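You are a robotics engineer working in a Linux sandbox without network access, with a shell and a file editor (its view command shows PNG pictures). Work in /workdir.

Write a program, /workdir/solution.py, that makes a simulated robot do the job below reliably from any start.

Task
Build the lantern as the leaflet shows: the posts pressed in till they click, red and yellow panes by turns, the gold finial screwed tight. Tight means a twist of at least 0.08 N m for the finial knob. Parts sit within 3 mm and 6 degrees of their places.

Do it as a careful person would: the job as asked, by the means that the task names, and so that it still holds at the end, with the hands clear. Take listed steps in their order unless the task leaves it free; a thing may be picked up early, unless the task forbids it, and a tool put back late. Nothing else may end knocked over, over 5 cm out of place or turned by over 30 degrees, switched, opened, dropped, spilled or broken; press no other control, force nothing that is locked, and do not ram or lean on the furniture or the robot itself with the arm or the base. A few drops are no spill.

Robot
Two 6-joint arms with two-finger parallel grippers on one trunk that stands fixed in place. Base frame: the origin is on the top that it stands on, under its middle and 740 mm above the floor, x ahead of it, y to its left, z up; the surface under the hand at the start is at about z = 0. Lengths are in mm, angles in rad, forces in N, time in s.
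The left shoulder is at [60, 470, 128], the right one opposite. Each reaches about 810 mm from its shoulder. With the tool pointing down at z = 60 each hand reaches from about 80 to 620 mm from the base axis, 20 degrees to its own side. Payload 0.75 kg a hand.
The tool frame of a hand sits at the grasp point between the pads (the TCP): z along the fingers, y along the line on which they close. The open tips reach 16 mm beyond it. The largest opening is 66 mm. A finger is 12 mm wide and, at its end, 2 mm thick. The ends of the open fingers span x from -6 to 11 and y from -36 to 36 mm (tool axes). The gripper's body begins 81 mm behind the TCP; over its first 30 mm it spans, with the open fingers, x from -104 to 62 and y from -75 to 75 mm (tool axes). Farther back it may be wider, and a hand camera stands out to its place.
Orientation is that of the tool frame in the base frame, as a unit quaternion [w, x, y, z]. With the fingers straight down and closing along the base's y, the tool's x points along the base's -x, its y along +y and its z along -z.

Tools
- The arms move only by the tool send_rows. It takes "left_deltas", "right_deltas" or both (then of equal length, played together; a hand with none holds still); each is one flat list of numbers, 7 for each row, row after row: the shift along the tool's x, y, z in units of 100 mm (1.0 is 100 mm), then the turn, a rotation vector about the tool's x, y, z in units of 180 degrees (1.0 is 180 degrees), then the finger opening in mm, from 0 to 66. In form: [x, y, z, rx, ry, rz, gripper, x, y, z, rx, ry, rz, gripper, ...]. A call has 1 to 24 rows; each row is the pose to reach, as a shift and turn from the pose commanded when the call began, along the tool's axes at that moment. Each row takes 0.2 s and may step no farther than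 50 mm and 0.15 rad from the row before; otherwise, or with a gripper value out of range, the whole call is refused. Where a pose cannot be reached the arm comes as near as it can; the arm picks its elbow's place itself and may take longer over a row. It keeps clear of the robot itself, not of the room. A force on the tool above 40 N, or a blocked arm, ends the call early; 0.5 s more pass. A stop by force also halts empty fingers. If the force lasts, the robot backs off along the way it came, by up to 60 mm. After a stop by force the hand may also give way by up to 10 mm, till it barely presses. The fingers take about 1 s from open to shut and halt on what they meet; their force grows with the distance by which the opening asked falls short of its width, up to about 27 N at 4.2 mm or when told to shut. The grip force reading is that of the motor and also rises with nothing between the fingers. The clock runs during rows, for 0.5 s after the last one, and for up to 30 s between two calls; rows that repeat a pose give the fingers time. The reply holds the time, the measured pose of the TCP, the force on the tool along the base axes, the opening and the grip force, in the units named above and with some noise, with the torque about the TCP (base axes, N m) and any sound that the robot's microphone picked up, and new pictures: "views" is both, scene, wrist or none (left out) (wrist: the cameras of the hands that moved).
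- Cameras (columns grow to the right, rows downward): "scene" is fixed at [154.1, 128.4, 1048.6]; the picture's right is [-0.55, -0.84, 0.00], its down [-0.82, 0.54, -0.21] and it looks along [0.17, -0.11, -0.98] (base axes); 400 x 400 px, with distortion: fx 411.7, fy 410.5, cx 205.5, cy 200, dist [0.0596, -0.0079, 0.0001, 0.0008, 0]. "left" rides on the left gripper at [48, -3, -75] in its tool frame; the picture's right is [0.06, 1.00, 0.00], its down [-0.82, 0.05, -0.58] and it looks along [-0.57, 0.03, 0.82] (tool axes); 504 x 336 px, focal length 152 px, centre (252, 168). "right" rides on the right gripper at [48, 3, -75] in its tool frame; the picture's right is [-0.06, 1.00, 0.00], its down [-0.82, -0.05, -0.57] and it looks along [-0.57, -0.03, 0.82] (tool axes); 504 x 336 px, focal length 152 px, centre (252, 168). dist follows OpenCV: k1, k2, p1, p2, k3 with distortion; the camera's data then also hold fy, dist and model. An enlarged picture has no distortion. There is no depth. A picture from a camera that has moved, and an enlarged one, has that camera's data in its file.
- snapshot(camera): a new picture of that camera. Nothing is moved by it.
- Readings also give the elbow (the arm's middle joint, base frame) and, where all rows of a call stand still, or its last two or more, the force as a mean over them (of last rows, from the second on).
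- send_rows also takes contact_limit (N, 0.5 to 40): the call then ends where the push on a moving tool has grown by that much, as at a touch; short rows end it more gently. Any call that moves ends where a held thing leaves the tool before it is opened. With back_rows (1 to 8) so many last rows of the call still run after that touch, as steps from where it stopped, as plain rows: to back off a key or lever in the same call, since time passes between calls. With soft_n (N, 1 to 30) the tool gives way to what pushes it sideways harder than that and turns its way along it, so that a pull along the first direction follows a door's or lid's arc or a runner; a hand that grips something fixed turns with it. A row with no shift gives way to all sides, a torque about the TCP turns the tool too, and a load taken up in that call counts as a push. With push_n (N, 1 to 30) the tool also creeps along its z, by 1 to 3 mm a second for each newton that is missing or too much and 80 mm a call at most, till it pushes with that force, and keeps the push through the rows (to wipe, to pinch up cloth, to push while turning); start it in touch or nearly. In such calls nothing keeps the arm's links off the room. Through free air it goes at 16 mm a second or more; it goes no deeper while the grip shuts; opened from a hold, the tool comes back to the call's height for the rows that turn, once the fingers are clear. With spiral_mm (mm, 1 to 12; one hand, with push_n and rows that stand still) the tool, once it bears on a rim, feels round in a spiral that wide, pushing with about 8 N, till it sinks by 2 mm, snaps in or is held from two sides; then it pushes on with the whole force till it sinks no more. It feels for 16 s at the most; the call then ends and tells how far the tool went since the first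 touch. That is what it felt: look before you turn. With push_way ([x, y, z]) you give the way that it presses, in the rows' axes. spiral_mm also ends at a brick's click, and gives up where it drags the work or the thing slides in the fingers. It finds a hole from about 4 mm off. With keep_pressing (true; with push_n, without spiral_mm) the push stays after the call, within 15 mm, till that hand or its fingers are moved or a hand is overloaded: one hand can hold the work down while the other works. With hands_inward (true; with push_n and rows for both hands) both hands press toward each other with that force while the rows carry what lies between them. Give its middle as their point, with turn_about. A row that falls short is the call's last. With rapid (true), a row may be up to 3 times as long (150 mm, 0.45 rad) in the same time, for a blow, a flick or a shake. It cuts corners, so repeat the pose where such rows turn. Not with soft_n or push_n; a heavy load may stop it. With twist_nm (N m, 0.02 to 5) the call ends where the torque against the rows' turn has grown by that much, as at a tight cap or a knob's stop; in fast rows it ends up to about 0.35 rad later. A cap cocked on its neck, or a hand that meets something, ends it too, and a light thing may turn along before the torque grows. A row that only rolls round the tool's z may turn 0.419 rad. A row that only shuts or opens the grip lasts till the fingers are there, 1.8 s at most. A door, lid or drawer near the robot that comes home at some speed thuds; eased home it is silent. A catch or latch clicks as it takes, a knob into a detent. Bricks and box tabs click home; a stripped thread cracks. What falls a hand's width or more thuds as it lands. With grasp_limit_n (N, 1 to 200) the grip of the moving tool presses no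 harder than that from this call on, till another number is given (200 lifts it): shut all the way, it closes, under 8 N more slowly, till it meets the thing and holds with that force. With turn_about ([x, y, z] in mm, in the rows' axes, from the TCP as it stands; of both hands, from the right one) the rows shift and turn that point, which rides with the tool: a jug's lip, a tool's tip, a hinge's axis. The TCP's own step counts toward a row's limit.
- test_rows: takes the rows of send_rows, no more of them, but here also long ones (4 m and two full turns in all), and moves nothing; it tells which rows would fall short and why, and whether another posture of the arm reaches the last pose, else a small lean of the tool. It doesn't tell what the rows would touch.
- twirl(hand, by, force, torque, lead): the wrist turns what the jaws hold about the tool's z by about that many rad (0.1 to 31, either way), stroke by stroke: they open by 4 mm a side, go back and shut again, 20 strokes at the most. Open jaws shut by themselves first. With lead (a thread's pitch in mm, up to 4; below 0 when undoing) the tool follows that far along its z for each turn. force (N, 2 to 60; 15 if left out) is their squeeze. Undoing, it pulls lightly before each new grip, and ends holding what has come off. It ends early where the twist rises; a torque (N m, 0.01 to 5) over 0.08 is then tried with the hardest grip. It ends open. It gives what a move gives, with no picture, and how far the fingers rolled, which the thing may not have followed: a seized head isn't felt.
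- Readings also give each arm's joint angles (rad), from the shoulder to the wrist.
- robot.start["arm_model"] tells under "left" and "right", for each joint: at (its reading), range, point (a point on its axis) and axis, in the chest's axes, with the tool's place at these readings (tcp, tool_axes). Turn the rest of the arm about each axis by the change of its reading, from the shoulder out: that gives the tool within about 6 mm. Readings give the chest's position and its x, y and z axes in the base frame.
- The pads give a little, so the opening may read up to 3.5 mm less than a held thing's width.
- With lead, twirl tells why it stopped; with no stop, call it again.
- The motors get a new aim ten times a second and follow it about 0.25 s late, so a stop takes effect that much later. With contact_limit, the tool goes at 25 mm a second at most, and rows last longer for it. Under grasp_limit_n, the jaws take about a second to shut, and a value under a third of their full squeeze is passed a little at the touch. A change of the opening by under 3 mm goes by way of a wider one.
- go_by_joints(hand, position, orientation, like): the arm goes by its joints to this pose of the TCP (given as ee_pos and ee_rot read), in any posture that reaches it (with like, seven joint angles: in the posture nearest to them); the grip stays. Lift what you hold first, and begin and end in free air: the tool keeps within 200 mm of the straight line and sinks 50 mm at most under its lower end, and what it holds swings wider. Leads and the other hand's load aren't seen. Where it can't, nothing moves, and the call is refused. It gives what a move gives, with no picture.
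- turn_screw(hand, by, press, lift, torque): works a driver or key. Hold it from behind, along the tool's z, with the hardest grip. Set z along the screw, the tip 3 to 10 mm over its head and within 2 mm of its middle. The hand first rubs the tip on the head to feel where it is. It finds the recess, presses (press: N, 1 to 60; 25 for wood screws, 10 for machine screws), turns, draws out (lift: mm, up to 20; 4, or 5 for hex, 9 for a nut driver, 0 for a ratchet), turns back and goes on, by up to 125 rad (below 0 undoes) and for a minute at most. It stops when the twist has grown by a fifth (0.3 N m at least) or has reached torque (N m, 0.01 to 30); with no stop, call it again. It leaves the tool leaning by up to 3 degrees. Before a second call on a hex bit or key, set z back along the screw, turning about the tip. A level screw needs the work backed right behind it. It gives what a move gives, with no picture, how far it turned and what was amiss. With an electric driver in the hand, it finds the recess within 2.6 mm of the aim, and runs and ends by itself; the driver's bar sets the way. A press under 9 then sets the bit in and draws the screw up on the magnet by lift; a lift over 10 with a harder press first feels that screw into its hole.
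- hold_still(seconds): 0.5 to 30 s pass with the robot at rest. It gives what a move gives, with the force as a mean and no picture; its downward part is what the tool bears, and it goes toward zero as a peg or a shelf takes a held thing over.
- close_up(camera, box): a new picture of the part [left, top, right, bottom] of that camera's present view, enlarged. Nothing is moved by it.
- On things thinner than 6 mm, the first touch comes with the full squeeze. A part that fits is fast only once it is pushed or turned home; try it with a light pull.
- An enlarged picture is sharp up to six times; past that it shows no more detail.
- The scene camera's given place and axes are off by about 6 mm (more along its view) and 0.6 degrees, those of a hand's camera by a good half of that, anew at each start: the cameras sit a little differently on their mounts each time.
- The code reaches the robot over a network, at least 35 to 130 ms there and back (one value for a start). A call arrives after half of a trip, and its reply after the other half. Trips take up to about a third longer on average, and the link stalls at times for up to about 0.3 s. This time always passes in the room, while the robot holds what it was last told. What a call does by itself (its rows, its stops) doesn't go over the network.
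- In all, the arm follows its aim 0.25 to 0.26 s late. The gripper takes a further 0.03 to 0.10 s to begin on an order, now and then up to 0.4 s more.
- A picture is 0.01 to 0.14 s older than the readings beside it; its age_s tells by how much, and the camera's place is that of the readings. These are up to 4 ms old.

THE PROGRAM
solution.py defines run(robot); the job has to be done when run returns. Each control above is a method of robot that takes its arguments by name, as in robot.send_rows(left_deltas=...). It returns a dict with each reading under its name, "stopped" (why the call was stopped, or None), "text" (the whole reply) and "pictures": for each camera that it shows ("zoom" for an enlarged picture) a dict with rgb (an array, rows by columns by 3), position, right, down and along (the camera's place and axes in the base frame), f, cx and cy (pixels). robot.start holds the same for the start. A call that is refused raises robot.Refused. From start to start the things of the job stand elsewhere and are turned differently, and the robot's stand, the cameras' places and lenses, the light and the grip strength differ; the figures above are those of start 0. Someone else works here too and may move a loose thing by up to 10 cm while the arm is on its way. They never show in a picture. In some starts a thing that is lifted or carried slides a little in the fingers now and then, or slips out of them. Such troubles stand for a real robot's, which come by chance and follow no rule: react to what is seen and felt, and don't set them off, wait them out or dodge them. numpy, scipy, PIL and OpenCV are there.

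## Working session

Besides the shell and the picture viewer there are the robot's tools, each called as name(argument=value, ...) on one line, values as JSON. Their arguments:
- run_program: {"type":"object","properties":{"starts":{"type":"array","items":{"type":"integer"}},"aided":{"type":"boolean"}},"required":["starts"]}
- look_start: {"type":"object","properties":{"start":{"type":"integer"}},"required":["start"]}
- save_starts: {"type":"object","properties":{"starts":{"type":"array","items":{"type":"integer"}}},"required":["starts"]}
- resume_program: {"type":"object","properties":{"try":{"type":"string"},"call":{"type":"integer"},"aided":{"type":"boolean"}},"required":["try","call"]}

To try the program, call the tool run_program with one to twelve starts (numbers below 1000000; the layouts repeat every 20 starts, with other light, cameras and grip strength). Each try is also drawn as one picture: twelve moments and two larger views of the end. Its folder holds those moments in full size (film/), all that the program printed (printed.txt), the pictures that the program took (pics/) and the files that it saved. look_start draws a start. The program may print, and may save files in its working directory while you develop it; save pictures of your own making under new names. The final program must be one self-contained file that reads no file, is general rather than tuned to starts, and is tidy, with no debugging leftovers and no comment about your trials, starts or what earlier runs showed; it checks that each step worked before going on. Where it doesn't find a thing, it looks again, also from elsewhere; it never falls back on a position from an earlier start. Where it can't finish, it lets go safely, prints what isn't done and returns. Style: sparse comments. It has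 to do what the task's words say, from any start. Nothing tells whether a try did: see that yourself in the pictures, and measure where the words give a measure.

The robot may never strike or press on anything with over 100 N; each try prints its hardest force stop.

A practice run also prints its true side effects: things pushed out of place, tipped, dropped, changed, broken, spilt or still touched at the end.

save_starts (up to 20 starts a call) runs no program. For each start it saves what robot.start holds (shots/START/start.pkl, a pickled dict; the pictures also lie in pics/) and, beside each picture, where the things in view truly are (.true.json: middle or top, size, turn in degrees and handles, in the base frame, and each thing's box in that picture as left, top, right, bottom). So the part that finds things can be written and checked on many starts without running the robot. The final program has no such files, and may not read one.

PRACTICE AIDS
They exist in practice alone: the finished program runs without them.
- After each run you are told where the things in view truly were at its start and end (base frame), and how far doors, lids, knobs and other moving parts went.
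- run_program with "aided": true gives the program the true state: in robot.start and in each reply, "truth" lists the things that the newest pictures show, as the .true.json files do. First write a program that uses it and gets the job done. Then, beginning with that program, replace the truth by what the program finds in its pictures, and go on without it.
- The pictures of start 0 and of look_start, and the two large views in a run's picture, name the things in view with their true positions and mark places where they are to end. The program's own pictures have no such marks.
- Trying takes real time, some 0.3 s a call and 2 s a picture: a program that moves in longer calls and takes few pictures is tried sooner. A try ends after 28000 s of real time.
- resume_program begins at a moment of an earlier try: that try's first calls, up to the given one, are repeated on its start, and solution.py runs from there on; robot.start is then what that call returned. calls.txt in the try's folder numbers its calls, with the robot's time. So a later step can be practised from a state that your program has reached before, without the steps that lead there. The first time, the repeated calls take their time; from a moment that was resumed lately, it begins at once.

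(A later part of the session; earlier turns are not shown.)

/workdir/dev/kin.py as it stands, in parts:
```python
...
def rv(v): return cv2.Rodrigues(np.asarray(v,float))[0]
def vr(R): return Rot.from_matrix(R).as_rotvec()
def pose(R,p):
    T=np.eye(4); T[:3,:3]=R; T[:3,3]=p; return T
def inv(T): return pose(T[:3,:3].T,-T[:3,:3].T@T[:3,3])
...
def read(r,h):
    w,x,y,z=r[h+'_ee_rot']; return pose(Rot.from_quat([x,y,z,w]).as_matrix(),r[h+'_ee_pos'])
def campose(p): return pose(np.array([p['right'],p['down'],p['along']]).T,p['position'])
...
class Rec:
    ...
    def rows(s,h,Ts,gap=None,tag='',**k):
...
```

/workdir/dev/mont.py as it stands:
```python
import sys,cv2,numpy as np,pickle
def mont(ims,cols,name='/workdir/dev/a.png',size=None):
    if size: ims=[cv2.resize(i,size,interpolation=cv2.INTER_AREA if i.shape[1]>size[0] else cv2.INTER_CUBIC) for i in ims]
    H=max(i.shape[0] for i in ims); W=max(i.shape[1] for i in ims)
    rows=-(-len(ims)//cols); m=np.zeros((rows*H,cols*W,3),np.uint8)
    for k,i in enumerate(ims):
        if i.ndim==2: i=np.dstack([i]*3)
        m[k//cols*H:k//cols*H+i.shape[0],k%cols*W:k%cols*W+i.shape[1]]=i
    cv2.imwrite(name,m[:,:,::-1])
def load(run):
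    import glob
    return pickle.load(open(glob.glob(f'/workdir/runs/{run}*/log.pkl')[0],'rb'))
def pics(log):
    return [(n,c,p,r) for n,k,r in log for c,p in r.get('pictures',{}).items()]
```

run_program(starts=[5])

```text
start 5: the program ran to its end; ended at 139 s after 120 calls; force stops 0; side effects: none; picture: runs/005_start5/film.png
truly, at the start (base frame, mm): electric candle middle [414.0, -71.0, 36.0], turned 130.0 degrees; red pane middle [371.0, -285.0, 71.0], turned -87.0 degrees; yellow pane middle [372.0, -365.0, 71.0], turned -87.0 degrees; red pane middle [412.0, -282.0, 71.0], turned -87.0 degrees; yellow pane middle [417.0, -362.0, 71.0], turned -87.0 degrees; red pane middle [457.0, -280.0, 71.0], turned -87.0 degrees; yellow pane middle [462.0, -360.0, 71.0], turned -87.0 degrees; lantern frame middle [183.0, 154.0, 7.0], turned -69.0 degrees; lantern roof middle [182.0, -282.0, 35.0], turned 82.0 degrees; lantern post middle [475.0, 181.0, 79.0], turned 87.0 degrees; lantern post middle [472.0, 129.0, 79.0], turned 87.0 degrees; lantern post middle [469.0, 78.0, 79.0], turned 87.0 degrees; lantern post middle [527.0, 178.0, 79.0], turned 87.0 degrees; lantern post middle [524.0, 126.0, 79.0], turned 87.0 degrees; lantern post middle [521.0, 74.0, 79.0], turned 87.0 degrees; finial knob middle [523.0, -292.0, 22.0], turned 38.0 degrees
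truly, at the end (base frame, mm): electric candle middle [414.0, -71.0, 36.0], turned 130.0 degrees; red pane middle [371.0, -285.0, 71.0], turned -87.0 degrees; yellow pane middle [372.0, -365.0, 71.0], turned -87.0 degrees; red pane middle [412.0, -282.0, 71.0], turned -87.0 degrees; yellow pane middle [417.0, -362.0, 71.0], turned -87.0 degrees; red pane middle [457.0, -280.0, 71.0], turned -87.0 degrees; yellow pane middle [462.0, -360.0, 71.0], turned -87.0 degrees; lantern frame middle [183.0, 154.0, 7.0], turned -69.0 degrees; lantern roof middle [182.0, -282.0, 35.0], turned 82.0 degrees; lantern post middle [475.0, 181.0, 79.0], turned 87.0 degrees; lantern post middle [472.0, 129.0, 79.0], turned 87.0 degrees; lantern post middle [469.0, 78.0, 79.0], turned 87.0 degrees; lantern post middle [527.0, 178.0, 79.0], turned 87.0 degrees; lantern post middle [524.0, 126.0, 79.0], turned 87.0 degrees; lantern post middle [521.0, 74.0, 79.0], turned 87.0 degrees; finial knob middle [523.0, -292.0, 22.0], turned 38.0 degrees
side None []
[[-3.51214273e-17  1.00000000e+00  5.01585965e-17  2.80000000e+02]
 [ 5.73576436e-01  6.12323400e-17 -8.19152044e-01  1.10000000e+02]
 [-8.19152044e-01  0.00000000e+00 -5.73576436e-01  2.90000000e+02]
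 [ 0.00000000e+00  0.00000000e+00  0.00000000e+00  1.00000000e+00]]
posts None []
frame None []
180 None []
140 None []
100 None []
60 None []
20 None []
-20 None []
-60 None []
-100 None []
-60 None []
0 None []
60 None []
120 None []
roof None []
rack None []
rack None []
candle None []
-60 None []
-60 None []
-30 None []
-90 None []
-70 None []
-60 None []
-10 None []
-110 None []
```

```bash
cd /workdir/dev; python3 -c "
from mont import *
import numpy as np
L=load('005')
P=pics(L)
g=lambda i: (255*(i/255.)**0.6).astype(np.uint8)
mont([g(p['rgb']) for n,c,p,r in P if c=='zoom' and 'base' not in n],3,size=(600,400))
np.set_printoptions(suppress=True,linewidth=150)
for n,k,r in L:
    if 'step' in n: print((r['cmd']['right'][:3,3]-[280,-100,180]),(np.array(r['right_ee_pos'])-[280,-100,180]).round(1),r['right_joint angles'],r['right_contact_force'])
"
```

```text
[1. 0. 0.] [  0.6  -3.1 -10.3] [1.035, 0.262, 0.0, 1.421, -0.012, 1.485, -0.012] [-6.0, -10.9, -4.1]
[2. 0. 0.] [  1.   -2.5 -10.2] [1.035, 0.264, 0.0, 1.415, -0.012, 1.487, -0.012] [-5.9, -10.0, -4.3]
[3. 0. 0.] [  1.5  -2.5 -10. ] [1.033, 0.264, 0.0, 1.414, -0.012, 1.489, -0.014] [-6.8, -9.2, -4.7]
[4. 0. 0.] [ 2.3 -2.9 -9.5] [1.031, 0.265, 0.0, 1.414, -0.012, 1.489, -0.016] [-6.3, -10.1, -5.1]
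[6. 0. 0.] [ 4.5 -3.1 -9.5] [1.026, 0.267, 0.0, 1.408, -0.012, 1.491, -0.019] [-5.9, -10.9, -4.3]
[8. 0. 0.] [  7.   -3.  -10.1] [1.023, 0.272, 0.0, 1.403, -0.012, 1.491, -0.024] [-6.7, -11.5, -3.9]
[10.  0.  0.] [  8.4  -3.1 -10. ] [1.019, 0.276, 0.0, 1.4, -0.012, 1.492, -0.028] [-6.9, -9.9, -4.2]
[8. 0. 0.] [ 8.5 -3.  -9.9] [1.019, 0.276, 0.0, 1.398, -0.012, 1.492, -0.028] [-2.1, -5.1, -3.3]
[6. 0. 0.] [ 7.9 -2.6 -9.9] [1.021, 0.276, 0.0, 1.398, -0.012, 1.492, -0.026] [0.1, 1.0, 0.0]
[4. 0. 0.] [  6.4  -1.8 -10. ] [1.025, 0.276, 0.0, 1.398, -0.012, 1.492, -0.023] [2.6, 2.5, 1.4]
[2. 0. 0.] [  4.6  -1.6 -10.9] [1.028, 0.276, 0.0, 1.403, -0.01, 1.492, -0.019] [5.4, 8.1, 3.2]
[0. 0. 0.] [  2.7  -1.2 -12.5] [1.033, 0.274, 0.0, 1.408, -0.012, 1.489, -0.014] [5.3, 10.6, 3.7]
[-2.  0.  0.] [  0.5  -1.  -14.4] [1.038, 0.274, 0.0, 1.415, -0.012, 1.487, -0.009] [7.0, 10.9, 3.3]
[-4.  0.  0.] [ -1.5  -0.9 -15.6] [1.042, 0.274, 0.0, 1.421, -0.012, 1.485, -0.005] [6.5, 11.6, 2.0]
[0. 0. 0.] [ -1.   -1.3 -15.6] [1.04, 0.274, 0.0, 1.421, -0.012, 1.485, -0.007] [3.2, 4.7, 0.2]
[0. 1. 0.] [ -0.9  -1.4 -15.6] [1.04, 0.274, 0.0, 1.421, -0.012, 1.485, -0.007] [-2.8, -3.5, -3.1]
[0. 2. 0.] [ -0.5  -0.5 -14.5] [1.04, 0.274, 0.0, 1.417, -0.012, 1.485, -0.007] [-3.2, -5.7, -4.5]
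[0. 3. 0.] [ -0.2  -0.4 -13.7] [1.04, 0.274, 0.0, 1.414, -0.014, 1.485, -0.007] [-4.3, -7.0, -5.2]
[0. 4. 0.] [  0.    0.  -13.2] [1.04, 0.274, 0.0, 1.412, -0.014, 1.485, -0.007] [-3.7, -8.1, -5.3]
[0. 6. 0.] [  0.5   2.3 -10.7] [1.042, 0.276, 0.0, 1.401, -0.014, 1.489, -0.005] [-6.0, -10.3, -4.4]
[0. 8. 0.] [ -0.1   4.2 -10.9] [1.045, 0.281, 0.0, 1.395, -0.014, 1.491, -0.002] [-5.7, -10.5, -4.6]
[ 0. 10.  0.] [  0.4   6.3 -11.1] [1.047, 0.288, 0.0, 1.384, -0.014, 1.494, 0.0] [-6.5, -11.1, -4.0]
[0. 8. 0.] [  0.4   6.2 -11. ] [1.047, 0.288, 0.0, 1.384, -0.014, 1.494, 0.0] [-1.3, -1.6, -2.2]
[0. 6. 0.] [  0.5   6.2 -11. ] [1.047, 0.288, 0.0, 1.384, -0.014, 1.494, 0.0] [4.3, 7.2, 2.2]
[0. 4. 0.] [  0.1   4.2 -13.2] [1.045, 0.288, 0.0, 1.393, -0.014, 1.494, -0.002] [5.4, 11.1, 3.2]
[0. 2. 0.] [ -0.1   2.1 -16.3] [1.044, 0.288, 0.0, 1.403, -0.014, 1.491, -0.003] [6.8, 13.8, 2.7]
[0. 0. 0.] [ -0.2   0.1 -16.1] [1.04, 0.281, 0.0, 1.412, -0.014, 1.487, -0.007] [7.7, 13.6, 2.3]
[ 0. -2.  0.] [ -0.2  -1.3 -15.9] [1.04, 0.276, 0.0, 1.417, -0.014, 1.487, -0.007] [7.6, 12.6, 2.8]
[ 0. -4.  0.] [  0.9  -3.5 -15.3] [1.035, 0.271, 0.0, 1.424, -0.014, 1.485, -0.012] [6.7, 12.4, 2.3]
[0. 0. 0.] [  0.7  -3.7 -15.7] [1.035, 0.271, 0.0, 1.426, -0.014, 1.484, -0.012] [-1.5, -4.3, -5.9]
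[0. 0. 1.] [  0.7  -3.6 -15.4] [1.035, 0.269, 0.0, 1.426, -0.014, 1.484, -0.012] [-1.8, -4.5, -4.8]
[0. 0. 2.] [  0.5  -3.6 -14.5] [1.035, 0.269, 0.0, 1.422, -0.014, 1.487, -0.012] [-2.4, -4.2, -6.0]
[0. 0. 3.] [  0.4  -3.3 -13.2] [1.035, 0.269, 0.0, 1.419, -0.014, 1.491, -0.012] [-2.7, -4.3, -6.3]
[0. 0. 4.] [  0.9  -3.  -11.7] [1.035, 0.269, 0.0, 1.414, -0.014, 1.496, -0.012] [-1.6, -4.5, -5.5]
[0. 0. 6.] [ 0.9 -2.6 -9.5] [1.035, 0.269, 0.0, 1.407, -0.014, 1.501, -0.012] [-2.7, -5.4, -5.4]
[0. 0. 8.] [ 1.3 -2.7 -7.5] [1.035, 0.269, 0.0, 1.4, -0.014, 1.506, -0.012] [-1.9, -5.2, -5.0]
[ 0.  0. 10.] [ 0.3 -2.1 -6.2] [1.038, 0.269, 0.0, 1.395, -0.014, 1.513, -0.01] [-2.0, -5.3, -5.5]
[0. 0. 8.] [ 0.2 -2.1 -6. ] [1.038, 0.269, 0.0, 1.395, -0.014, 1.515, -0.01] [1.6, 1.3, -0.8]
[0. 0. 6.] [ 0.7 -1.4 -5.8] [1.038, 0.269, 0.0, 1.395, -0.014, 1.51, -0.01] [1.9, 3.3, 1.7]
[0. 0. 4.] [ 1.3 -0.4 -6. ] [1.038, 0.269, 0.0, 1.396, -0.014, 1.503, -0.01] [4.2, 8.3, 3.7]
[0. 0. 2.] [ 1.  -0.6 -8.3] [1.038, 0.269, 0.0, 1.403, -0.014, 1.494, -0.01] [4.8, 7.0, 3.3]
[0. 0. 0.] [  1.2  -1.  -10.3] [1.038, 0.269, 0.0, 1.41, -0.014, 1.489, -0.01] [3.9, 6.2, 3.5]
[ 0.  0. -2.] [  1.   -0.5 -11. ] [1.038, 0.269, 0.0, 1.412, -0.014, 1.485, -0.01] [3.7, 7.1, 3.5]
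[ 0.  0. -4.] [  0.6  -0.8 -13.7] [1.038, 0.269, 0.0, 1.422, -0.014, 1.475, -0.01] [3.9, 5.9, 3.2]
[0. 0. 0.] [  0.4  -1.8 -13.6] [1.038, 0.269, 0.0, 1.422, -0.014, 1.48, -0.01] [-0.9, -1.8, -2.2]
```

View /workdir/dev/a.png

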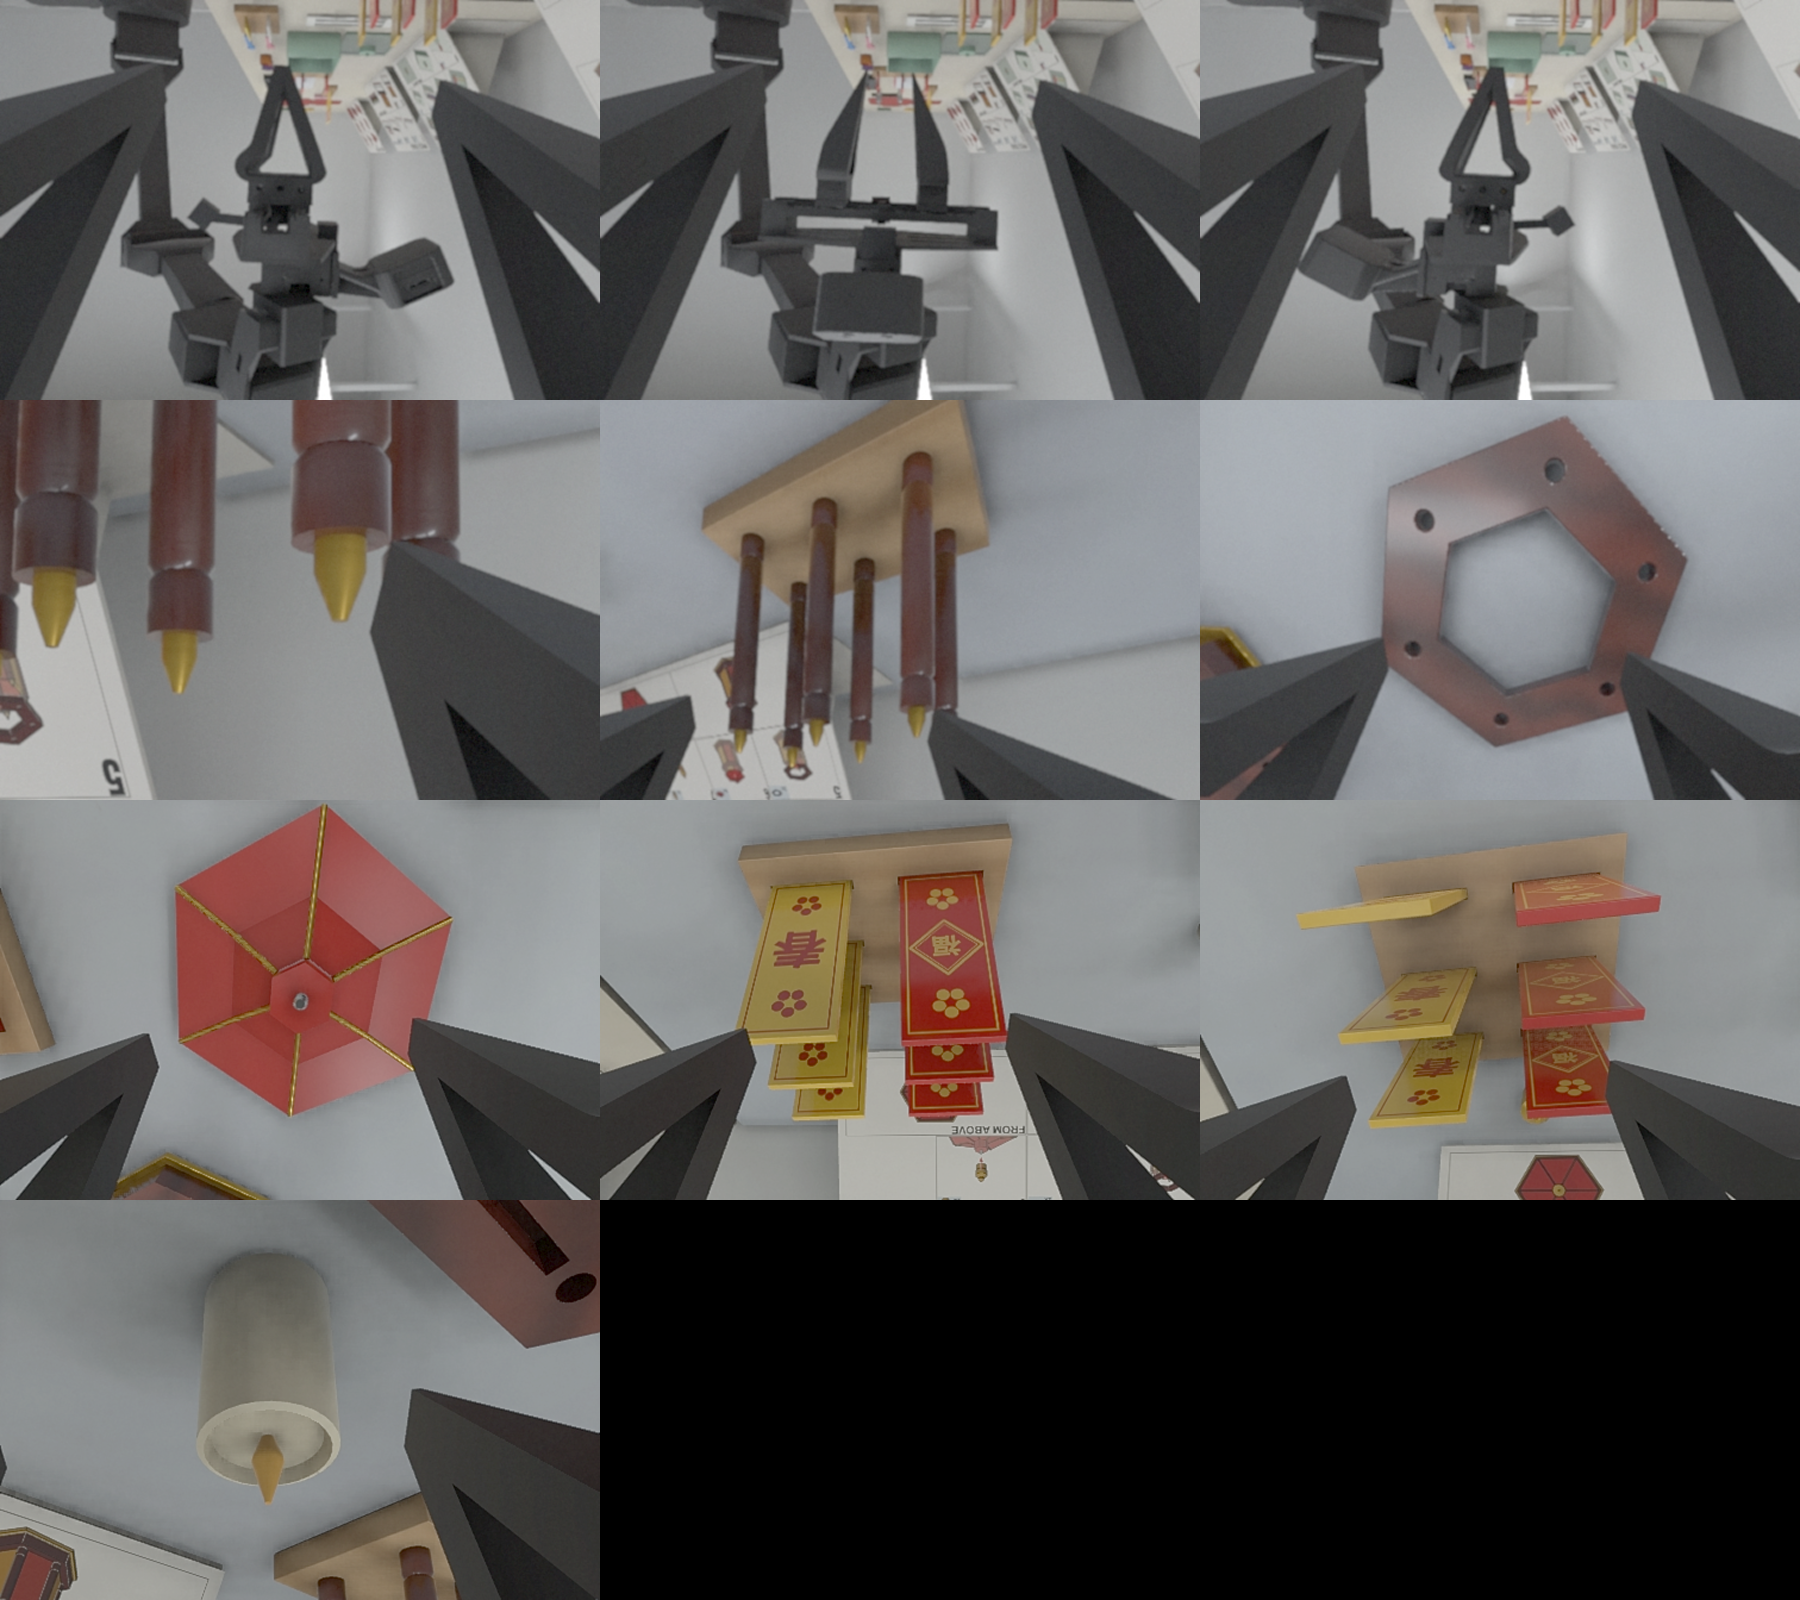

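```bash
cd /workdir/dev; cat > vis0.py <<'E'
from kin import *
from mont import *
from scipy.ndimage import gaussian_filter1d
np.set_printoptions(suppress=True,linewidth=170,precision=2)
class View:
    def __init__(s,p):
        s.rgb=p['rgb']; s.f=p['f']; s.c=np.array([p['cx'],p['cy']])-.5; s.T=campose(p)
        s.img=np.log(s.rgb.astype(np.float32)+20)
    def uv(s,X): return s.c+s.f*X[...,:2]/X[...,2:]
def app(T,P): return P@T[:3,:3].T+T[:3,3]
def exp(x): return pose(rv(x[3:]),x[:3])
def log(T): return np.r_[T[:3,3],vr(T[:3,:3])]
def seg(a,b,out,w,step=4,trim=1.):
    a,b=np.array(a,float),np.array(b,float); L=np.linalg.norm(b-a); t=(b-a)/L
    s=np.linspace(trim,L-trim,max(2,int(L/step)))[:,None]
    return np.hstack([a+s*t,np.tile(np.r_[t,out,w],(len(s),1))])
def ring(c,r,w,n=16):
    a=np.arange(n)*2*np.pi/n; o=np.c_[np.cos(a),np.sin(a),0*a]
    return np.hstack([c+r*o,np.c_[-o[:,1],o[:,0],0*a],o,np.tile(w,(n,1))])
def pol(r,a,z=0): return np.array([r*np.cos(a),r*np.sin(a),z])
def poly(V,w,step=4,trim=1.):
    V=np.array(V,float); c=V.mean(0); E=[]
    for a,b in zip(V,np.roll(V,-1,0)):
        t=(b-a)/np.linalg.norm(b-a); o=a-c; o=o-t*(o@t)
        E.append(seg(a,b,o/np.linalg.norm(o),w,step,trim))
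    return np.vstack(E)
def search(v,E,T,reach):
    X=app(T,E[:,:3]); uv=v.uv(X)
    t=v.uv(X+.1*E[:,3:6]@T[:3,:3].T)-uv; t/=np.linalg.norm(t,axis=1)[:,None]+1e-12
    n=np.c_[-t[:,1],t[:,0]]
    n*=np.sign(((v.uv(X+.1*E[:,6:9]@T[:3,:3].T)-uv)*n).sum(1))[:,None]
    s=np.arange(-reach-3,reach+3.1,.5)
    prof=0
    for k in(-1.5,0,1.5):
        g=(uv[:,None]+s[None,:,None]*n[:,None]+k*t[:,None]).astype(np.float32)
        prof=prof+cv2.remap(v.img,g[...,0],g[...,1],cv2.INTER_LINEAR,borderMode=cv2.BORDER_REPLICATE)/3
    d=gaussian_filter1d(prof,1.6,axis=1,order=1)*2
    sc=(d*E[:,None,9:12]).sum(2)
    any_=~E[:,9:12].any(1); sc[any_]=np.linalg.norm(d[any_],axis=2)/1.7
    pk=np.zeros_like(sc); m=(sc[:,1:-1]>=sc[:,:-2])&(sc[:,1:-1]>sc[:,2:]); pk[:,1:-1]=np.where(m,sc[:,1:-1],0)
    pk*=np.exp(-.5*(s/reach*1.3)**2)*(abs(s)<=reach)
    i=np.clip(pk.argmax(1),1,len(s)-2); r=np.arange(len(E))
    a,b,c=sc[r,i-1],sc[r,i],sc[r,i+1]
    off=s[i]+.25*(a-c)/np.minimum(a-2*b+c,-1e-9)
    H,W=v.img.shape[:2]
    ok=(pk[r,i]>.012)&(X[:,2]>10)&(uv[:,0]>2)&(uv[:,1]>2)&(uv[:,0]<W-3)&(uv[:,1]<H-3)
    return uv,n,np.where(ok,off,0),ok,b
def fit(v,E,T,reaches=(12,8,5,3,2,2)):
    for reach in reaches:
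        uv,n,off,ok,st=search(v,E,T,reach)
        tgt=uv+n*off[:,None]
        for it in range(4):
            f=lambda T:((v.uv(app(T,E[:,:3]))-tgt)*n).sum(1)
            r=f(T); Jm=np.array([(f(T@exp(e*1e-4))-r)/1e-4 for e in np.eye(6)]).T
            w=ok/(1+(r/(reach/5))**2)**(1 if it<2 else 2)
            A=Jm.T@(Jm*w[:,None])+np.diag([1e-3]*3+[30]*3)
            T=T@exp(-np.linalg.solve(A,Jm.T@(w*r)))
    return T,A,ok&(abs(r)<1),r,tgt,n
def draw(v,E,T,ok=None,sc=1):
    im=cv2.resize((255*(v.rgb/255.)**.6).astype(np.uint8),None,fx=sc,fy=sc,interpolation=cv2.INTER_CUBIC)
    X=app(T,E[:,:3])
    for k,u in enumerate(v.uv(X)):
        if X[k,2]>5 and abs(u).max()<5000: cv2.circle(im,tuple(((u+.5)*sc*16-8).astype(int)),12,(0,255,0) if ok is None or ok[k] else (255,0,255),-1,8,4)
    return im
RED=[1,0,0];BLUE=[0,0,1]
def base(g):
    Rh,rh,sl,sw,ap,rw,Ro=g; E=[]
    for k in range(6):
        a=k*np.pi/3; E.append(ring(pol(Rh,a),rh,RED,12))
        n=pol(1,a+np.pi/6); t=pol(1,a+2*np.pi/3)
        E.append(poly([n*(ap+i*sw)+t*j*sl for i,j in((1,1),(1,-1),(-1,-1),(-1,1))],RED))
    E.append(ring(np.zeros(3),rw,[0,0,0],24)); E.append(poly([pol(Ro,k*np.pi/3) for k in range(6)],[0,0,0],6,3))
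    return np.vstack(E)
def coarse(v,T0,z=0,half=170):
    g=np.arange(-half,half+1,1.); X,Y=np.meshgrid(g,g)
    uv=v.uv(app(T0,np.stack([X,Y,X*0+z],-1))).astype(np.float32)
    im=cv2.remap(v.img[...,0],uv[...,0],uv[...,1],cv2.INTER_LINEAR,borderMode=cv2.BORDER_REPLICATE)
    im=cv2.morphologyEx(im,cv2.MORPH_BLACKHAT,np.ones((13,13),np.uint8)); im=cv2.GaussianBlur(np.minimum(im,.6),(0,0),1.5)
    best=(-1,)
    for s in (.94,.97,1,1.03,1.06):
      for a in np.radians(np.arange(-12,13,2)):
        t=np.zeros((161,161),np.float32)
        P=np.array([pol(69.5*s,a+k*np.pi/3)[:2]+80 for k in range(6)])
        cv2.polylines(t,[np.round(P).astype(int)],True,1,5); t=cv2.GaussianBlur(t,(0,0),1.5)
        m=cv2.matchTemplate(im,t,cv2.TM_CCOEFF_NORMED); _,mx,_,l=cv2.minMaxLoc(m)
        if mx>best[0]: best=(mx,l[0]+80-half,l[1]+80-half,a,s)
    _,x,y,a,s=best
    T=T0@pose(rv([0,0,a]),[x,y,0]); T[:3,3]/=s
    return T,best
E
cat > e1.py <<'E'
from vis0 import *
L=load('005'); P=pics(L)
g=np.array([69.5,4.5,25.7,2.8,60.2,20,90])
B=pose(rv([0,0,np.pi/2]),[273,-79.5,30])
D=[];ims=[]
for k,(n,c,p,r) in enumerate(P):
    if 'base' in n and c!='zoom':
        v=View(p); T,b=coarse(v,inv(v.T)@B)
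        E=base(g); T,A,ok,res,_,_=fit(v,E,T,(5,4,3,2,2))
        z=View(P[k+1][2]); T2,A,ok,res,_,_=fit(z,E,T,(5,3,2,2))
        print(c,np.round(b[0],2),ok.mean().round(2),res[ok].std().round(2),log(T@inv(T2))*[1,1,1,57.3,57.3,57.3],log(inv(B)@v.T@T2)*[1,1,1,57.3,57.3,57.3])
        D.append([c,r,z,T2]); ims.append(draw(z,E,T2,ok))
for it in range(4):
    # joint geometry fit, outer radius held at 90
    Js=[];rs=[]
    for d in D:
        E=base(g); d[3],A,ok,res,tgt,n=fit(d[2],E,d[3],(2,2))
        f=lambda g,T:((d[2].uv(app(T,base(g)[:,:3]))-tgt)*n).sum(1)[ok]
        r=f(g,d[3]); Jg=np.array([(f(g+e*1e-5,d[3])-r)/1e-5 for e in np.eye(7)[:6]]).T
        Jp=np.array([(f(g,d[3]@exp(e*1e-4))-r)/1e-4 for e in np.eye(6)]).T
        Q=np.eye(len(r))-Jp@np.linalg.pinv(Jp); Js.append(Q@Jg); rs.append(Q@r)
    g[:6]-=np.linalg.lstsq(np.vstack(Js),np.hstack(rs),rcond=None)[0]; print(g)
pickle.dump([(c,{k:v for k,v in r.items() if k!='pictures'},z.T,T) for c,r,z,T in D],open('d005.pkl','wb'))
mont(ims[::2][:9],3)
E
python3 e1.py
```

```text
right 0.72 0.67 0.36 [ 0.16 -0.24  0.29  0.01 -0.   -0.08] [ 10.08 -11.     1.47   2.65   0.27  -1.41]
right 0.77 0.91 0.33 [-0.85 -1.19  0.27 -0.22  0.19  0.  ] [ 7.25 -9.93 -1.49  2.7   0.09 -1.71]
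right 0.81 0.97 0.31 [ 0.15 -1.09  0.05 -0.19 -0.07  0.13] [  8.07 -11.27  -1.2    2.7   -0.24  -1.35]
right 0.77 0.97 0.28 [ 0.2  -0.42  0.49 -0.08 -0.09  0.07] [  1.33 -13.65  -1.87   2.37   0.04  -1.49]
right 0.66 0.79 0.31 [ 0.37 -0.1  -0.65  0.02 -0.09 -0.01] [  0.99 -13.64  -1.55   2.11   0.05  -1.44]
right 0.77 0.99 0.28 [ 0.51 -0.53  0.47 -0.13 -0.11  0.03] [-1.47 -8.26 -0.29  2.06  0.17 -0.96]
right 0.82 0.8 0.32 [-0.75 -0.36  0.35 -0.05  0.17  0.15] [ 3.7  -8.49  0.74  2.24  0.16 -1.47]
right 0.82 0.99 0.28 [ 0.14 -1.09 -0.62 -0.24 -0.13  0.2 ] [ 2.78 -5.29 -4.52  2.28  0.52 -1.41]
right 0.66 0.85 0.3 [-0.15  0.06  0.24  0.06 -0.01  0.04] [ 1.77 -7.28 -1.61  2.16  0.32 -1.62]
right 0.68 0.85 0.29 [-0.03  0.23  0.7   0.14  0.05 -0.02] [  2.14 -10.89  -0.52   1.96  -0.04  -1.76]
right 0.82 0.99 0.28 [ 0.44 -1.01  0.14 -0.2  -0.07 -0.06] [  4.92 -11.42  -1.47   2.48  -0.2   -1.37]
right 0.76 0.92 0.29 [-0.38  1.43  0.57  0.29  0.02  0.2 ] [  5.91 -12.14  -2.37   2.52   0.11  -1.28]
left 0.61 0.68 0.35 [ 0.22 -6.01  0.13 -1.34 -0.04  0.09] [ 17.85 -19.25 -14.7    0.57  -2.48   1.09]
left 0.49 0.68 0.34 [ 1.64 -0.64  0.04 -0.14 -0.43  0.13] [ 15.58 -18.79 -15.91   0.94  -2.62   1.01]
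left 0.68 0.68 0.39 [ 1.8  -3.02 -1.14 -0.66 -0.38 -0.05] [ 18.61 -25.41 -14.06   0.09  -2.57   1.74]
left 0.5 0.67 0.36 [-0.99 -2.46 -0.68 -0.52  0.28 -0.1 ] [ 15.32 -12.23 -16.39   1.16  -2.49   0.3 ]
left 0.57 0.65 0.38 [ 3.56  1.09  0.15  0.2  -0.72 -0.23] [ 14.42 -15.75 -17.13   1.19  -2.37   0.79]
left 0.61 0.67 0.36 [-0.77 -4.7  -1.07 -1.02  0.13  0.12] [ 17.35 -17.36 -15.82   0.76  -2.58   0.91]
left 0.68 0.69 0.4 [ 3.16 -3.4   0.24 -0.66 -0.64 -0.28] [ 21.27 -25.77 -14.81   0.25  -2.66   1.56]
left 0.71 0.62 0.32 [ 0.16 -2.55 -0.86 -0.59 -0.02 -0.04] [ 20.67 -10.77 -15.08   0.56  -2.65   0.39]
[69.52  4.15 25.71  2.66 60.26 19.98 90.  ]
[69.51  4.08 25.7   2.61 60.26 19.98 90.  ]
[69.52  4.06 25.69  2.59 60.26 19.98 90.  ]
[69.52  4.05 25.68  2.59 60.26 19.98 90.  ]
```

View /workdir/dev/a.png

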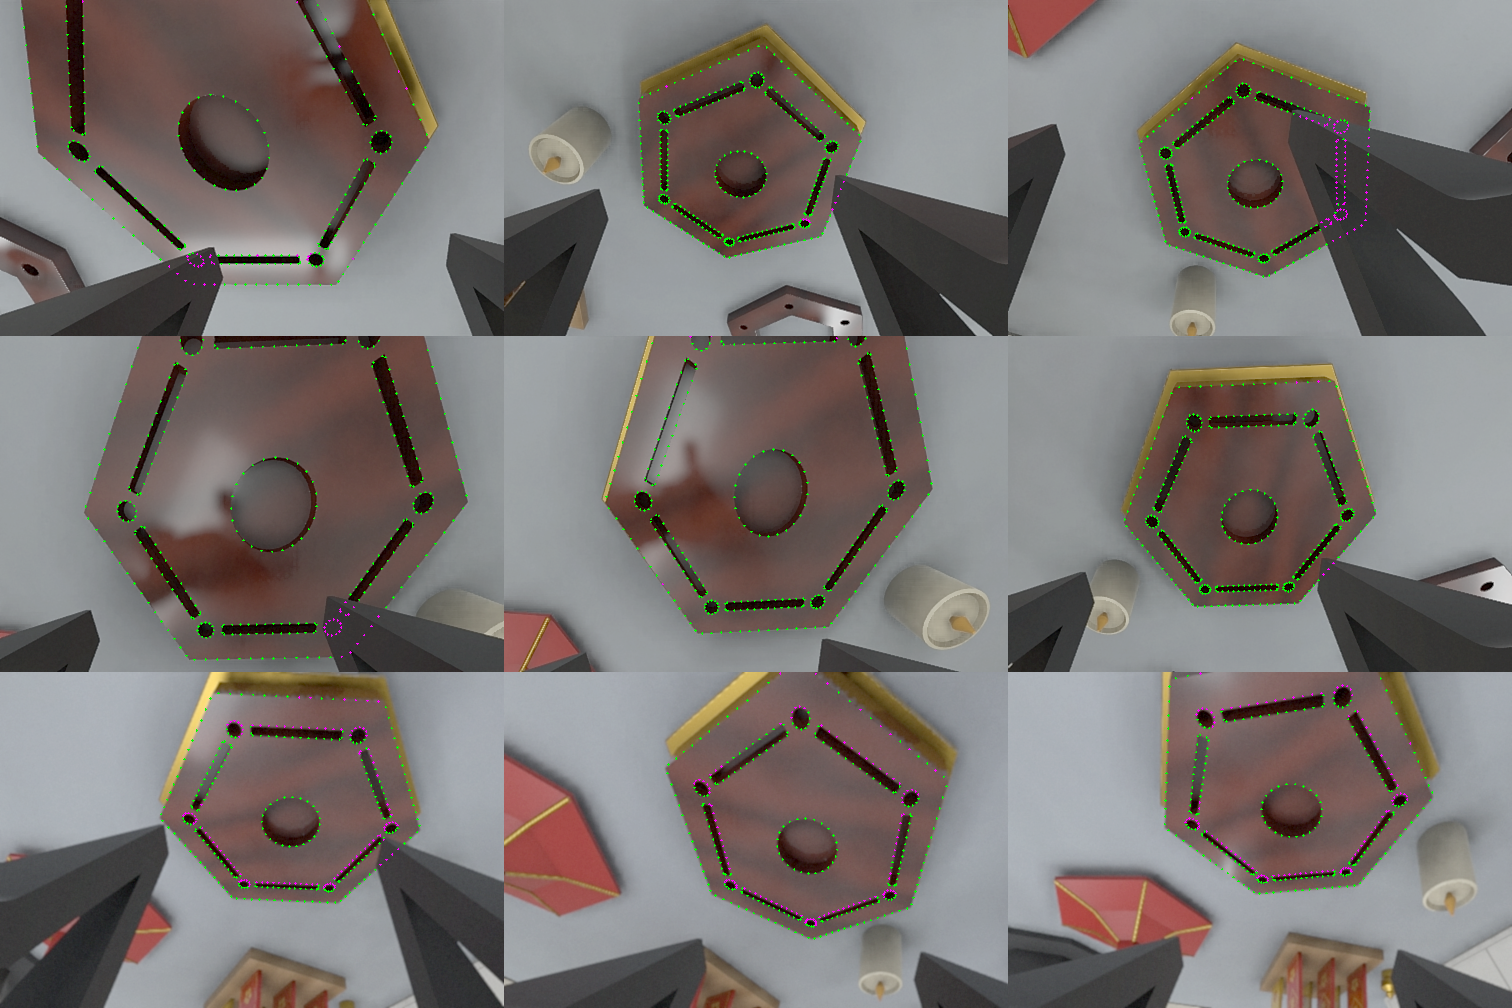

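```bash
cd /workdir/dev; python3 - <<'E'
s=open('vis0.py').read()
s=s.replace("s.img=np.log(s.rgb.astype(np.float32)+20)","s.img=s.rgb.astype(np.float32)**GAM/255**(GAM-1)")
s=s.replace("class View:","import os\nGAM=float(os.environ.get('GAM',1))\nclass View:")
s=s.replace("d=gaussian_filter1d(prof,1.6,axis=1,order=1)*2","d=gaussian_filter1d(prof,1.6,axis=1,order=1)*2/(prof.mean(1,keepdims=True)+20)")
s=s.replace("im=cv2.remap(v.img[...,0],uv","im=cv2.remap(np.log(v.rgb[...,0].astype(np.float32)+20),uv")
open('vis0.py','w').write(s)
s=open('e1.py').read()
s=s.replace("for it in range(4):\n","DD=D\nfor D in ([d for d in DD if d[0]=='left'],[d for d in DD if d[0]=='right'],DD):\n  for it in range(3):\n").replace("[0]; print(g)","[0]\n  print(g)").replace("        print(c,np","        if 0:print(c,np")
open('e1.py','w').write(s)
E
GAM=2.2 python3 e1.py; GAM=1 python3 e1.py
cat > e2.py <<'E'
from vis0 import *
from scipy.optimize import least_squares
np.set_printoptions(precision=3)
D=pickle.load(open('d005.pkl','rb')); M=load('005')[0][2]['arm_model']
def links(m,q):
    T=np.eye(4); out=[]
    for i in J:
        out.append((app(T,np.array(m['point'][i])),T[:3,:3]@m['axis'][i]))
        R=rv(np.array(m['axis'][i])*(q[i]-m['at'][i])); p=np.array(m['point'][i]); T=T@pose(R,p-R@p)
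    return out,app(T,np.array(m['tcp']))
def grav(m,q):
    l,t=links(m,q); ms=[(1,(l[1][0]+l[2][0])/2,.8),(2,(l[2][0]+l[4][0])/2,.8),(5,(l[4][0]+t)/2,.9)]
    return np.array([sum(a@np.cross(c-p,[0,0,-9.8*w])/1000 for k,c,w in ms if k>=i) for i,(p,a) in enumerate(l)])
for h in('right','left'):
    m=M[h]; d=[x for x in D if x[0]==h]
    for c,r,Tc,T in d[:3]:
        q=np.array(r[h+'_joint angles']); print(log(inv(fk(m,q))@read(r,h))*[1,1,1,57.3,57.3,57.3],log(inv(read(r,h))@Tc),grav(m,q))
def res(x,use):
    B=pose(rv([0,0,np.pi/2+x[2]/57.3]),[273+x[0],-79.5+x[1],30+x[3]]); out=[]
    for c,r,Tc,T in D:
        y=x[4:22] if c=='left' else x[22:40]; m=M[c]; q=np.array(r[c+'_joint angles']); q2=q.copy()
        q2[J]+=(y[:6]+use*y[12:18]*grav(m,q))/57.3
        C=fk(m,q2)@inv(fk(m,q))@Tc@exp(y[6:12]/[1,1,1,57.3,57.3,57.3])
        out.append(log(inv(B)@C@T)*[1,1,1,57.3,57.3,57.3])
    return np.array(out)
for use in(0,1):
    sd=np.r_[20,20,2,5,np.tile([3]*6+[3]*3+[.5]*3+[1]*6,2)]
    o=least_squares(lambda x:np.r_[(res(x,use)/[.4,.4,.4,.1,.1,.1]).ravel(),x/sd],np.zeros(40))
    print(o.x[:4],o.x[4:].reshape(6,6),res(o.x,use).std(0),sep='\n')
print(res(o.x,1).round(2))
E
python3 e2.py
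```

```text
[69.53  4.3  25.89  2.8  60.24 20.1  90.  ]
[69.55  4.37 25.94  2.83 60.25 20.14 90.  ]
[69.54  4.34 25.92  2.82 60.24 20.13 90.  ]
[69.57  3.94 25.64  2.53 60.27 19.9  90.  ]
[69.56  4.26 25.86  2.74 60.27 20.1  90.  ]
[69.56  4.13 25.78  2.66 60.27 20.04 90.  ]
[ 0.28   0.136  0.095  0.02   0.037 -0.006] [ 48.516   3.289 -74.696  -0.469  -0.497   1.573] [ 0.     6.18   3.608 -0.147 -0.045  0.   ]
[ 0.088  0.343 -0.238 -0.034 -0.005 -0.102] [ 48.548   3.037 -74.098  -0.468  -0.499   1.575] [ 0.     6.369  3.895  0.132  0.087 -0.   ]
[0.174 0.373 0.332 0.003 0.135 0.062] [ 48.408   2.457 -74.015  -0.471  -0.498   1.573] [ 0.     5.33   3.919 -0.032  0.121  0.   ]
[ 0.055  0.331 -0.604  0.041  0.012  0.027] [ 48.016  -2.697 -74.284  -0.492  -0.46    1.46 ] [ 0.     7.796  3.941  0.024  0.127 -0.   ]
[ 0.598 -0.084  0.906 -0.096  0.123  0.072] [ 48.22   -2.436 -74.632  -0.49   -0.461   1.459] [ 0.     6.827  4.067  0.002  0.348 -0.   ]
[-0.621  0.392 -0.33   0.053 -0.012  0.013] [ 48.569  -2.963 -74.541  -0.493  -0.461   1.46 ] [ 0.     7.242  4.082  0.22   0.27  -0.   ]
[21.778  9.472 -0.027 -5.951]
[[-0.179 -0.328  0.45   0.472 -2.863 -1.247]
 [ 3.861 -1.472 -7.041 -0.042 -0.253 -0.247]
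 [-0.    -0.     0.    -0.    -0.    -0.   ]
 [ 0.359  0.667 -0.26  -1.939 -1.692 -0.756]
 [ 4.139 -1.692  1.173  0.173 -0.118 -0.22 ]
 [ 0.     0.     0.     0.     0.     0.   ]]
[0.397 0.44  0.431 0.054 0.047 0.057]
[21.721 11.492  0.078 -5.615]
[[-0.247 -1.26   1.161  0.469 -2.842 -1.216]
 [ 3.883 -2.3   -6.482 -0.108 -0.25  -0.248]
 [ 0.     0.075 -0.092  0.31   0.356  0.   ]
 [ 0.497  1.404 -0.149 -1.954 -1.721 -0.725]
 [ 4.117 -0.97   0.158  0.174 -0.114 -0.216]
 [-0.    -0.061 -0.117 -0.448 -0.062  0.001]]
[0.385 0.393 0.4   0.062 0.051 0.05 ]
[[-0.15  0.66  0.79  0.2   0.05  0.13]
 [-0.56  0.11 -0.03 -0.03 -0.05  0.01]
 [ 0.18  0.26 -0.7   0.01  0.04 -0.03]
 [-0.03 -0.37  0.63 -0.03 -0.1   0.  ]
 [ 0.7  -0.79 -0.07  0.06  0.03  0.01]
 [-1.18  0.04 -0.58  0.   -0.08 -0.13]
 [ 0.03  0.67  0.47  0.1   0.01  0.05]
 [ 0.49 -0.58  0.3   0.   -0.02 -0.04]
 [ 0.24  0.1   0.06 -0.11 -0.03  0.03]
 [ 0.49  0.28 -0.28  0.04 -0.02  0.03]
 [-0.13  0.24 -0.55 -0.01  0.05 -0.03]
 [ 0.02 -0.62 -0.11  0.   -0.09 -0.05]
 [ 0.09 -0.12  0.48  0.08  0.07 -0.  ]
 [ 0.2  -0.22  0.35  0.01  0.02  0.05]
 [ 0.17 -0.2  -0.07  0.01 -0.06 -0.03]
 [-0.09  0.13  0.19 -0.03 -0.02  0.01]
 [-0.26  0.12 -0.19  0.    0.01  0.03]
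 [ 0.01  0.56 -0.32 -0.04  0.05 -0.04]
 [-0.14 -0.12 -0.14  0.01 -0.03 -0.01]
 [-0.06 -0.15 -0.28 -0.06 -0.07  0.01]]
```

```bash
cd /workdir/dev; cat > e3.py <<'E'
import os; os.environ['GAM']='2.2'
from vis0 import *
from scipy.optimize import least_squares
np.set_printoptions(precision=4)
L=load('005'); M=L[0][2]['arm_model']
def links(m,q):
    T=np.eye(4); out=[]
    for i in J:
        out.append((app(T,np.array(m['point'][i])),T[:3,:3]@m['axis'][i]))
        R=rv(np.array(m['axis'][i])*(q[i]-m['at'][i])); p=np.array(m['point'][i]); T=T@pose(R,p-R@p)
    return out,app(T,np.array(m['tcp']))
def grav(m,q):
    l,t=links(m,q); ms=[(1,(l[1][0]+l[2][0])/2,.8),(2,(l[2][0]+l[4][0])/2,.8),(5,(l[4][0]+t)/2,.9)]
    return np.array([sum(a@np.cross(c-p,[0,0,-9.8*w])/1000 for k,c,w in ms if k>=i) for i,(p,a) in enumerate(l)])
def jac(m,q):
    l,t=links(m,q); return np.array([np.r_[np.cross(a,t-p),a] for p,a in l]).T
def ik(m,T,q):
    q=np.array(q,float)
    for i in range(8):
        F=fk(m,q); q[J]+=np.linalg.solve(jac(m,q),np.r_[T[:3,3]-F[:3,3],vr(T[:3,:3]@F[:3,:3].T)])
    return q
if __name__=='__main__':
  for h in('right','left'):
    m=M[h]; rows=[(k,r) for n,k,r in L if n.startswith('send') and h+'_deltas' in k]
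    def res(x,full=False):
        X=exp(x[:6]/[1,1,1,57.3,57.3,57.3]); S=rows[0][1]['cmd'][h]; S0=read(L[0][2],h); O=[]
        for k,r in rows:
            q=ik(m,read(r,h),r[h+'_joint angles']); qc=ik(m,S0@X@inv(S0)@r['cmd'][h],q)
            tau=jac(m,q).T@np.r_[np.array(r[h+'_contact_force'])/1000,r[h+'_torque']]
            O.append([(qc-q)[J],grav(m,q),tau])
        O=np.array(O); out=[];co=[]
        for j in range(6):
            A=O[:,1:,j]; c=np.linalg.lstsq(A,O[:,0,j],rcond=1e-2)[0]; out.append(O[:,0,j]-A@c); co.append(c)
        return (O,np.array(co),np.array(out)) if full else np.r_[np.ravel(out)*1000,x/10]
    o=least_squares(res,np.zeros(6),max_nfev=6); O,co,out=res(o.x,True)
    print(h,o.x); print(co.T); print('rms',out.std(1)); print('band',np.percentile(O[:,0]-O[:,1]*co[:,0],[2,10,50,90,98],axis=0)); print('tau',np.percentile(O[:,2],[5,95],axis=0))
E
python3 e3.py
python3 -c "
from vis0 import *
L=load('005'); P=pics(L)
g=lambda i: (255*(i/255.)**0.5).astype(np.uint8)
Z=[(p,r) for n,c,p,r in P if c=='zoom' and 'grip' in n]
ims=[]
R=[r for n,k,r in L if 'right_ee_pos' in r]
for (p,r),ax in zip(Z[:2],(0,1)):
    v=View(p); T=r['cmd']['right']
    a,b=np.meshgrid(np.arange(-130,130,1/3.),np.arange(-200,50,1/3.)); X=np.zeros(a.shape+(3,)); X[...,ax]=a; X[...,2]=b
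    X[...,1-ax]=15 if ax==0 else 0
    uv=v.uv(app(inv(v.T)@T,X)).astype(np.float32); im=g(cv2.remap(v.rgb,uv[...,0],uv[...,1],cv2.INTER_CUBIC))
    for k in range(0,800,30): im[k:k+1,::3]=(255,0,0); im[::3,k:k+1]=(255,0,0)
    ims.append(im)
mont(ims,2)
"
```

```text
right [-0.5088  0.0169 -4.683   0.8328 -0.4287  0.0326]
[[ 0.     -0.0018 -0.0022 -0.0151 -0.0201 -0.    ]
 [-0.0029  0.0023 -0.0026 -0.0012  0.0011 -0.0316]]
rms [0.0025 0.0081 0.0036 0.0027 0.0038 0.0031]
band [[-0.0046 -0.0146 -0.0146 -0.0051 -0.0084 -0.0075]
 [-0.0031 -0.0116 -0.0111 -0.0029 -0.0048 -0.0038]
 [-0.0004  0.0003 -0.0036  0.0002 -0.0001  0.0007]
 [ 0.0035  0.0111  0.01    0.0037  0.0055  0.0046]
 [ 0.0055  0.0131  0.0128  0.005   0.0067  0.0057]]
tau [[-0.4323 -0.9054 -3.7148 -0.2007 -2.5829 -0.038 ]
 [ 0.4085  1.9932  3.9133  0.2383  2.2596  0.0426]]
left [-1.1412 -0.3671 -3.1184 -0.4394 -0.8266  0.1046]
[[ 0.     -0.0017 -0.0013 -0.0289 -0.0199 -0.    ]
 [-0.0031  0.0016 -0.0023 -0.0044 -0.0004  0.0719]]
rms [0.0023 0.0102 0.0037 0.0043 0.003  0.0059]
band [[-0.0037 -0.0162 -0.0109 -0.0106 -0.0061 -0.0091]
 [-0.0032 -0.0138 -0.0098 -0.0038 -0.0041 -0.0086]
 [ 0.0002  0.0056 -0.0047  0.0006 -0.0004 -0.0002]
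 [ 0.0039  0.0108  0.0067  0.0028  0.0033  0.0081]
 [ 0.0047  0.0113  0.0101  0.0072  0.0053  0.0126]]
tau [[-0.8452 -0.4515 -3.4756 -0.2037 -2.0801 -0.0676]
 [ 0.6098  1.4285  4.0443  0.2446  2.6366  0.0503]]
```

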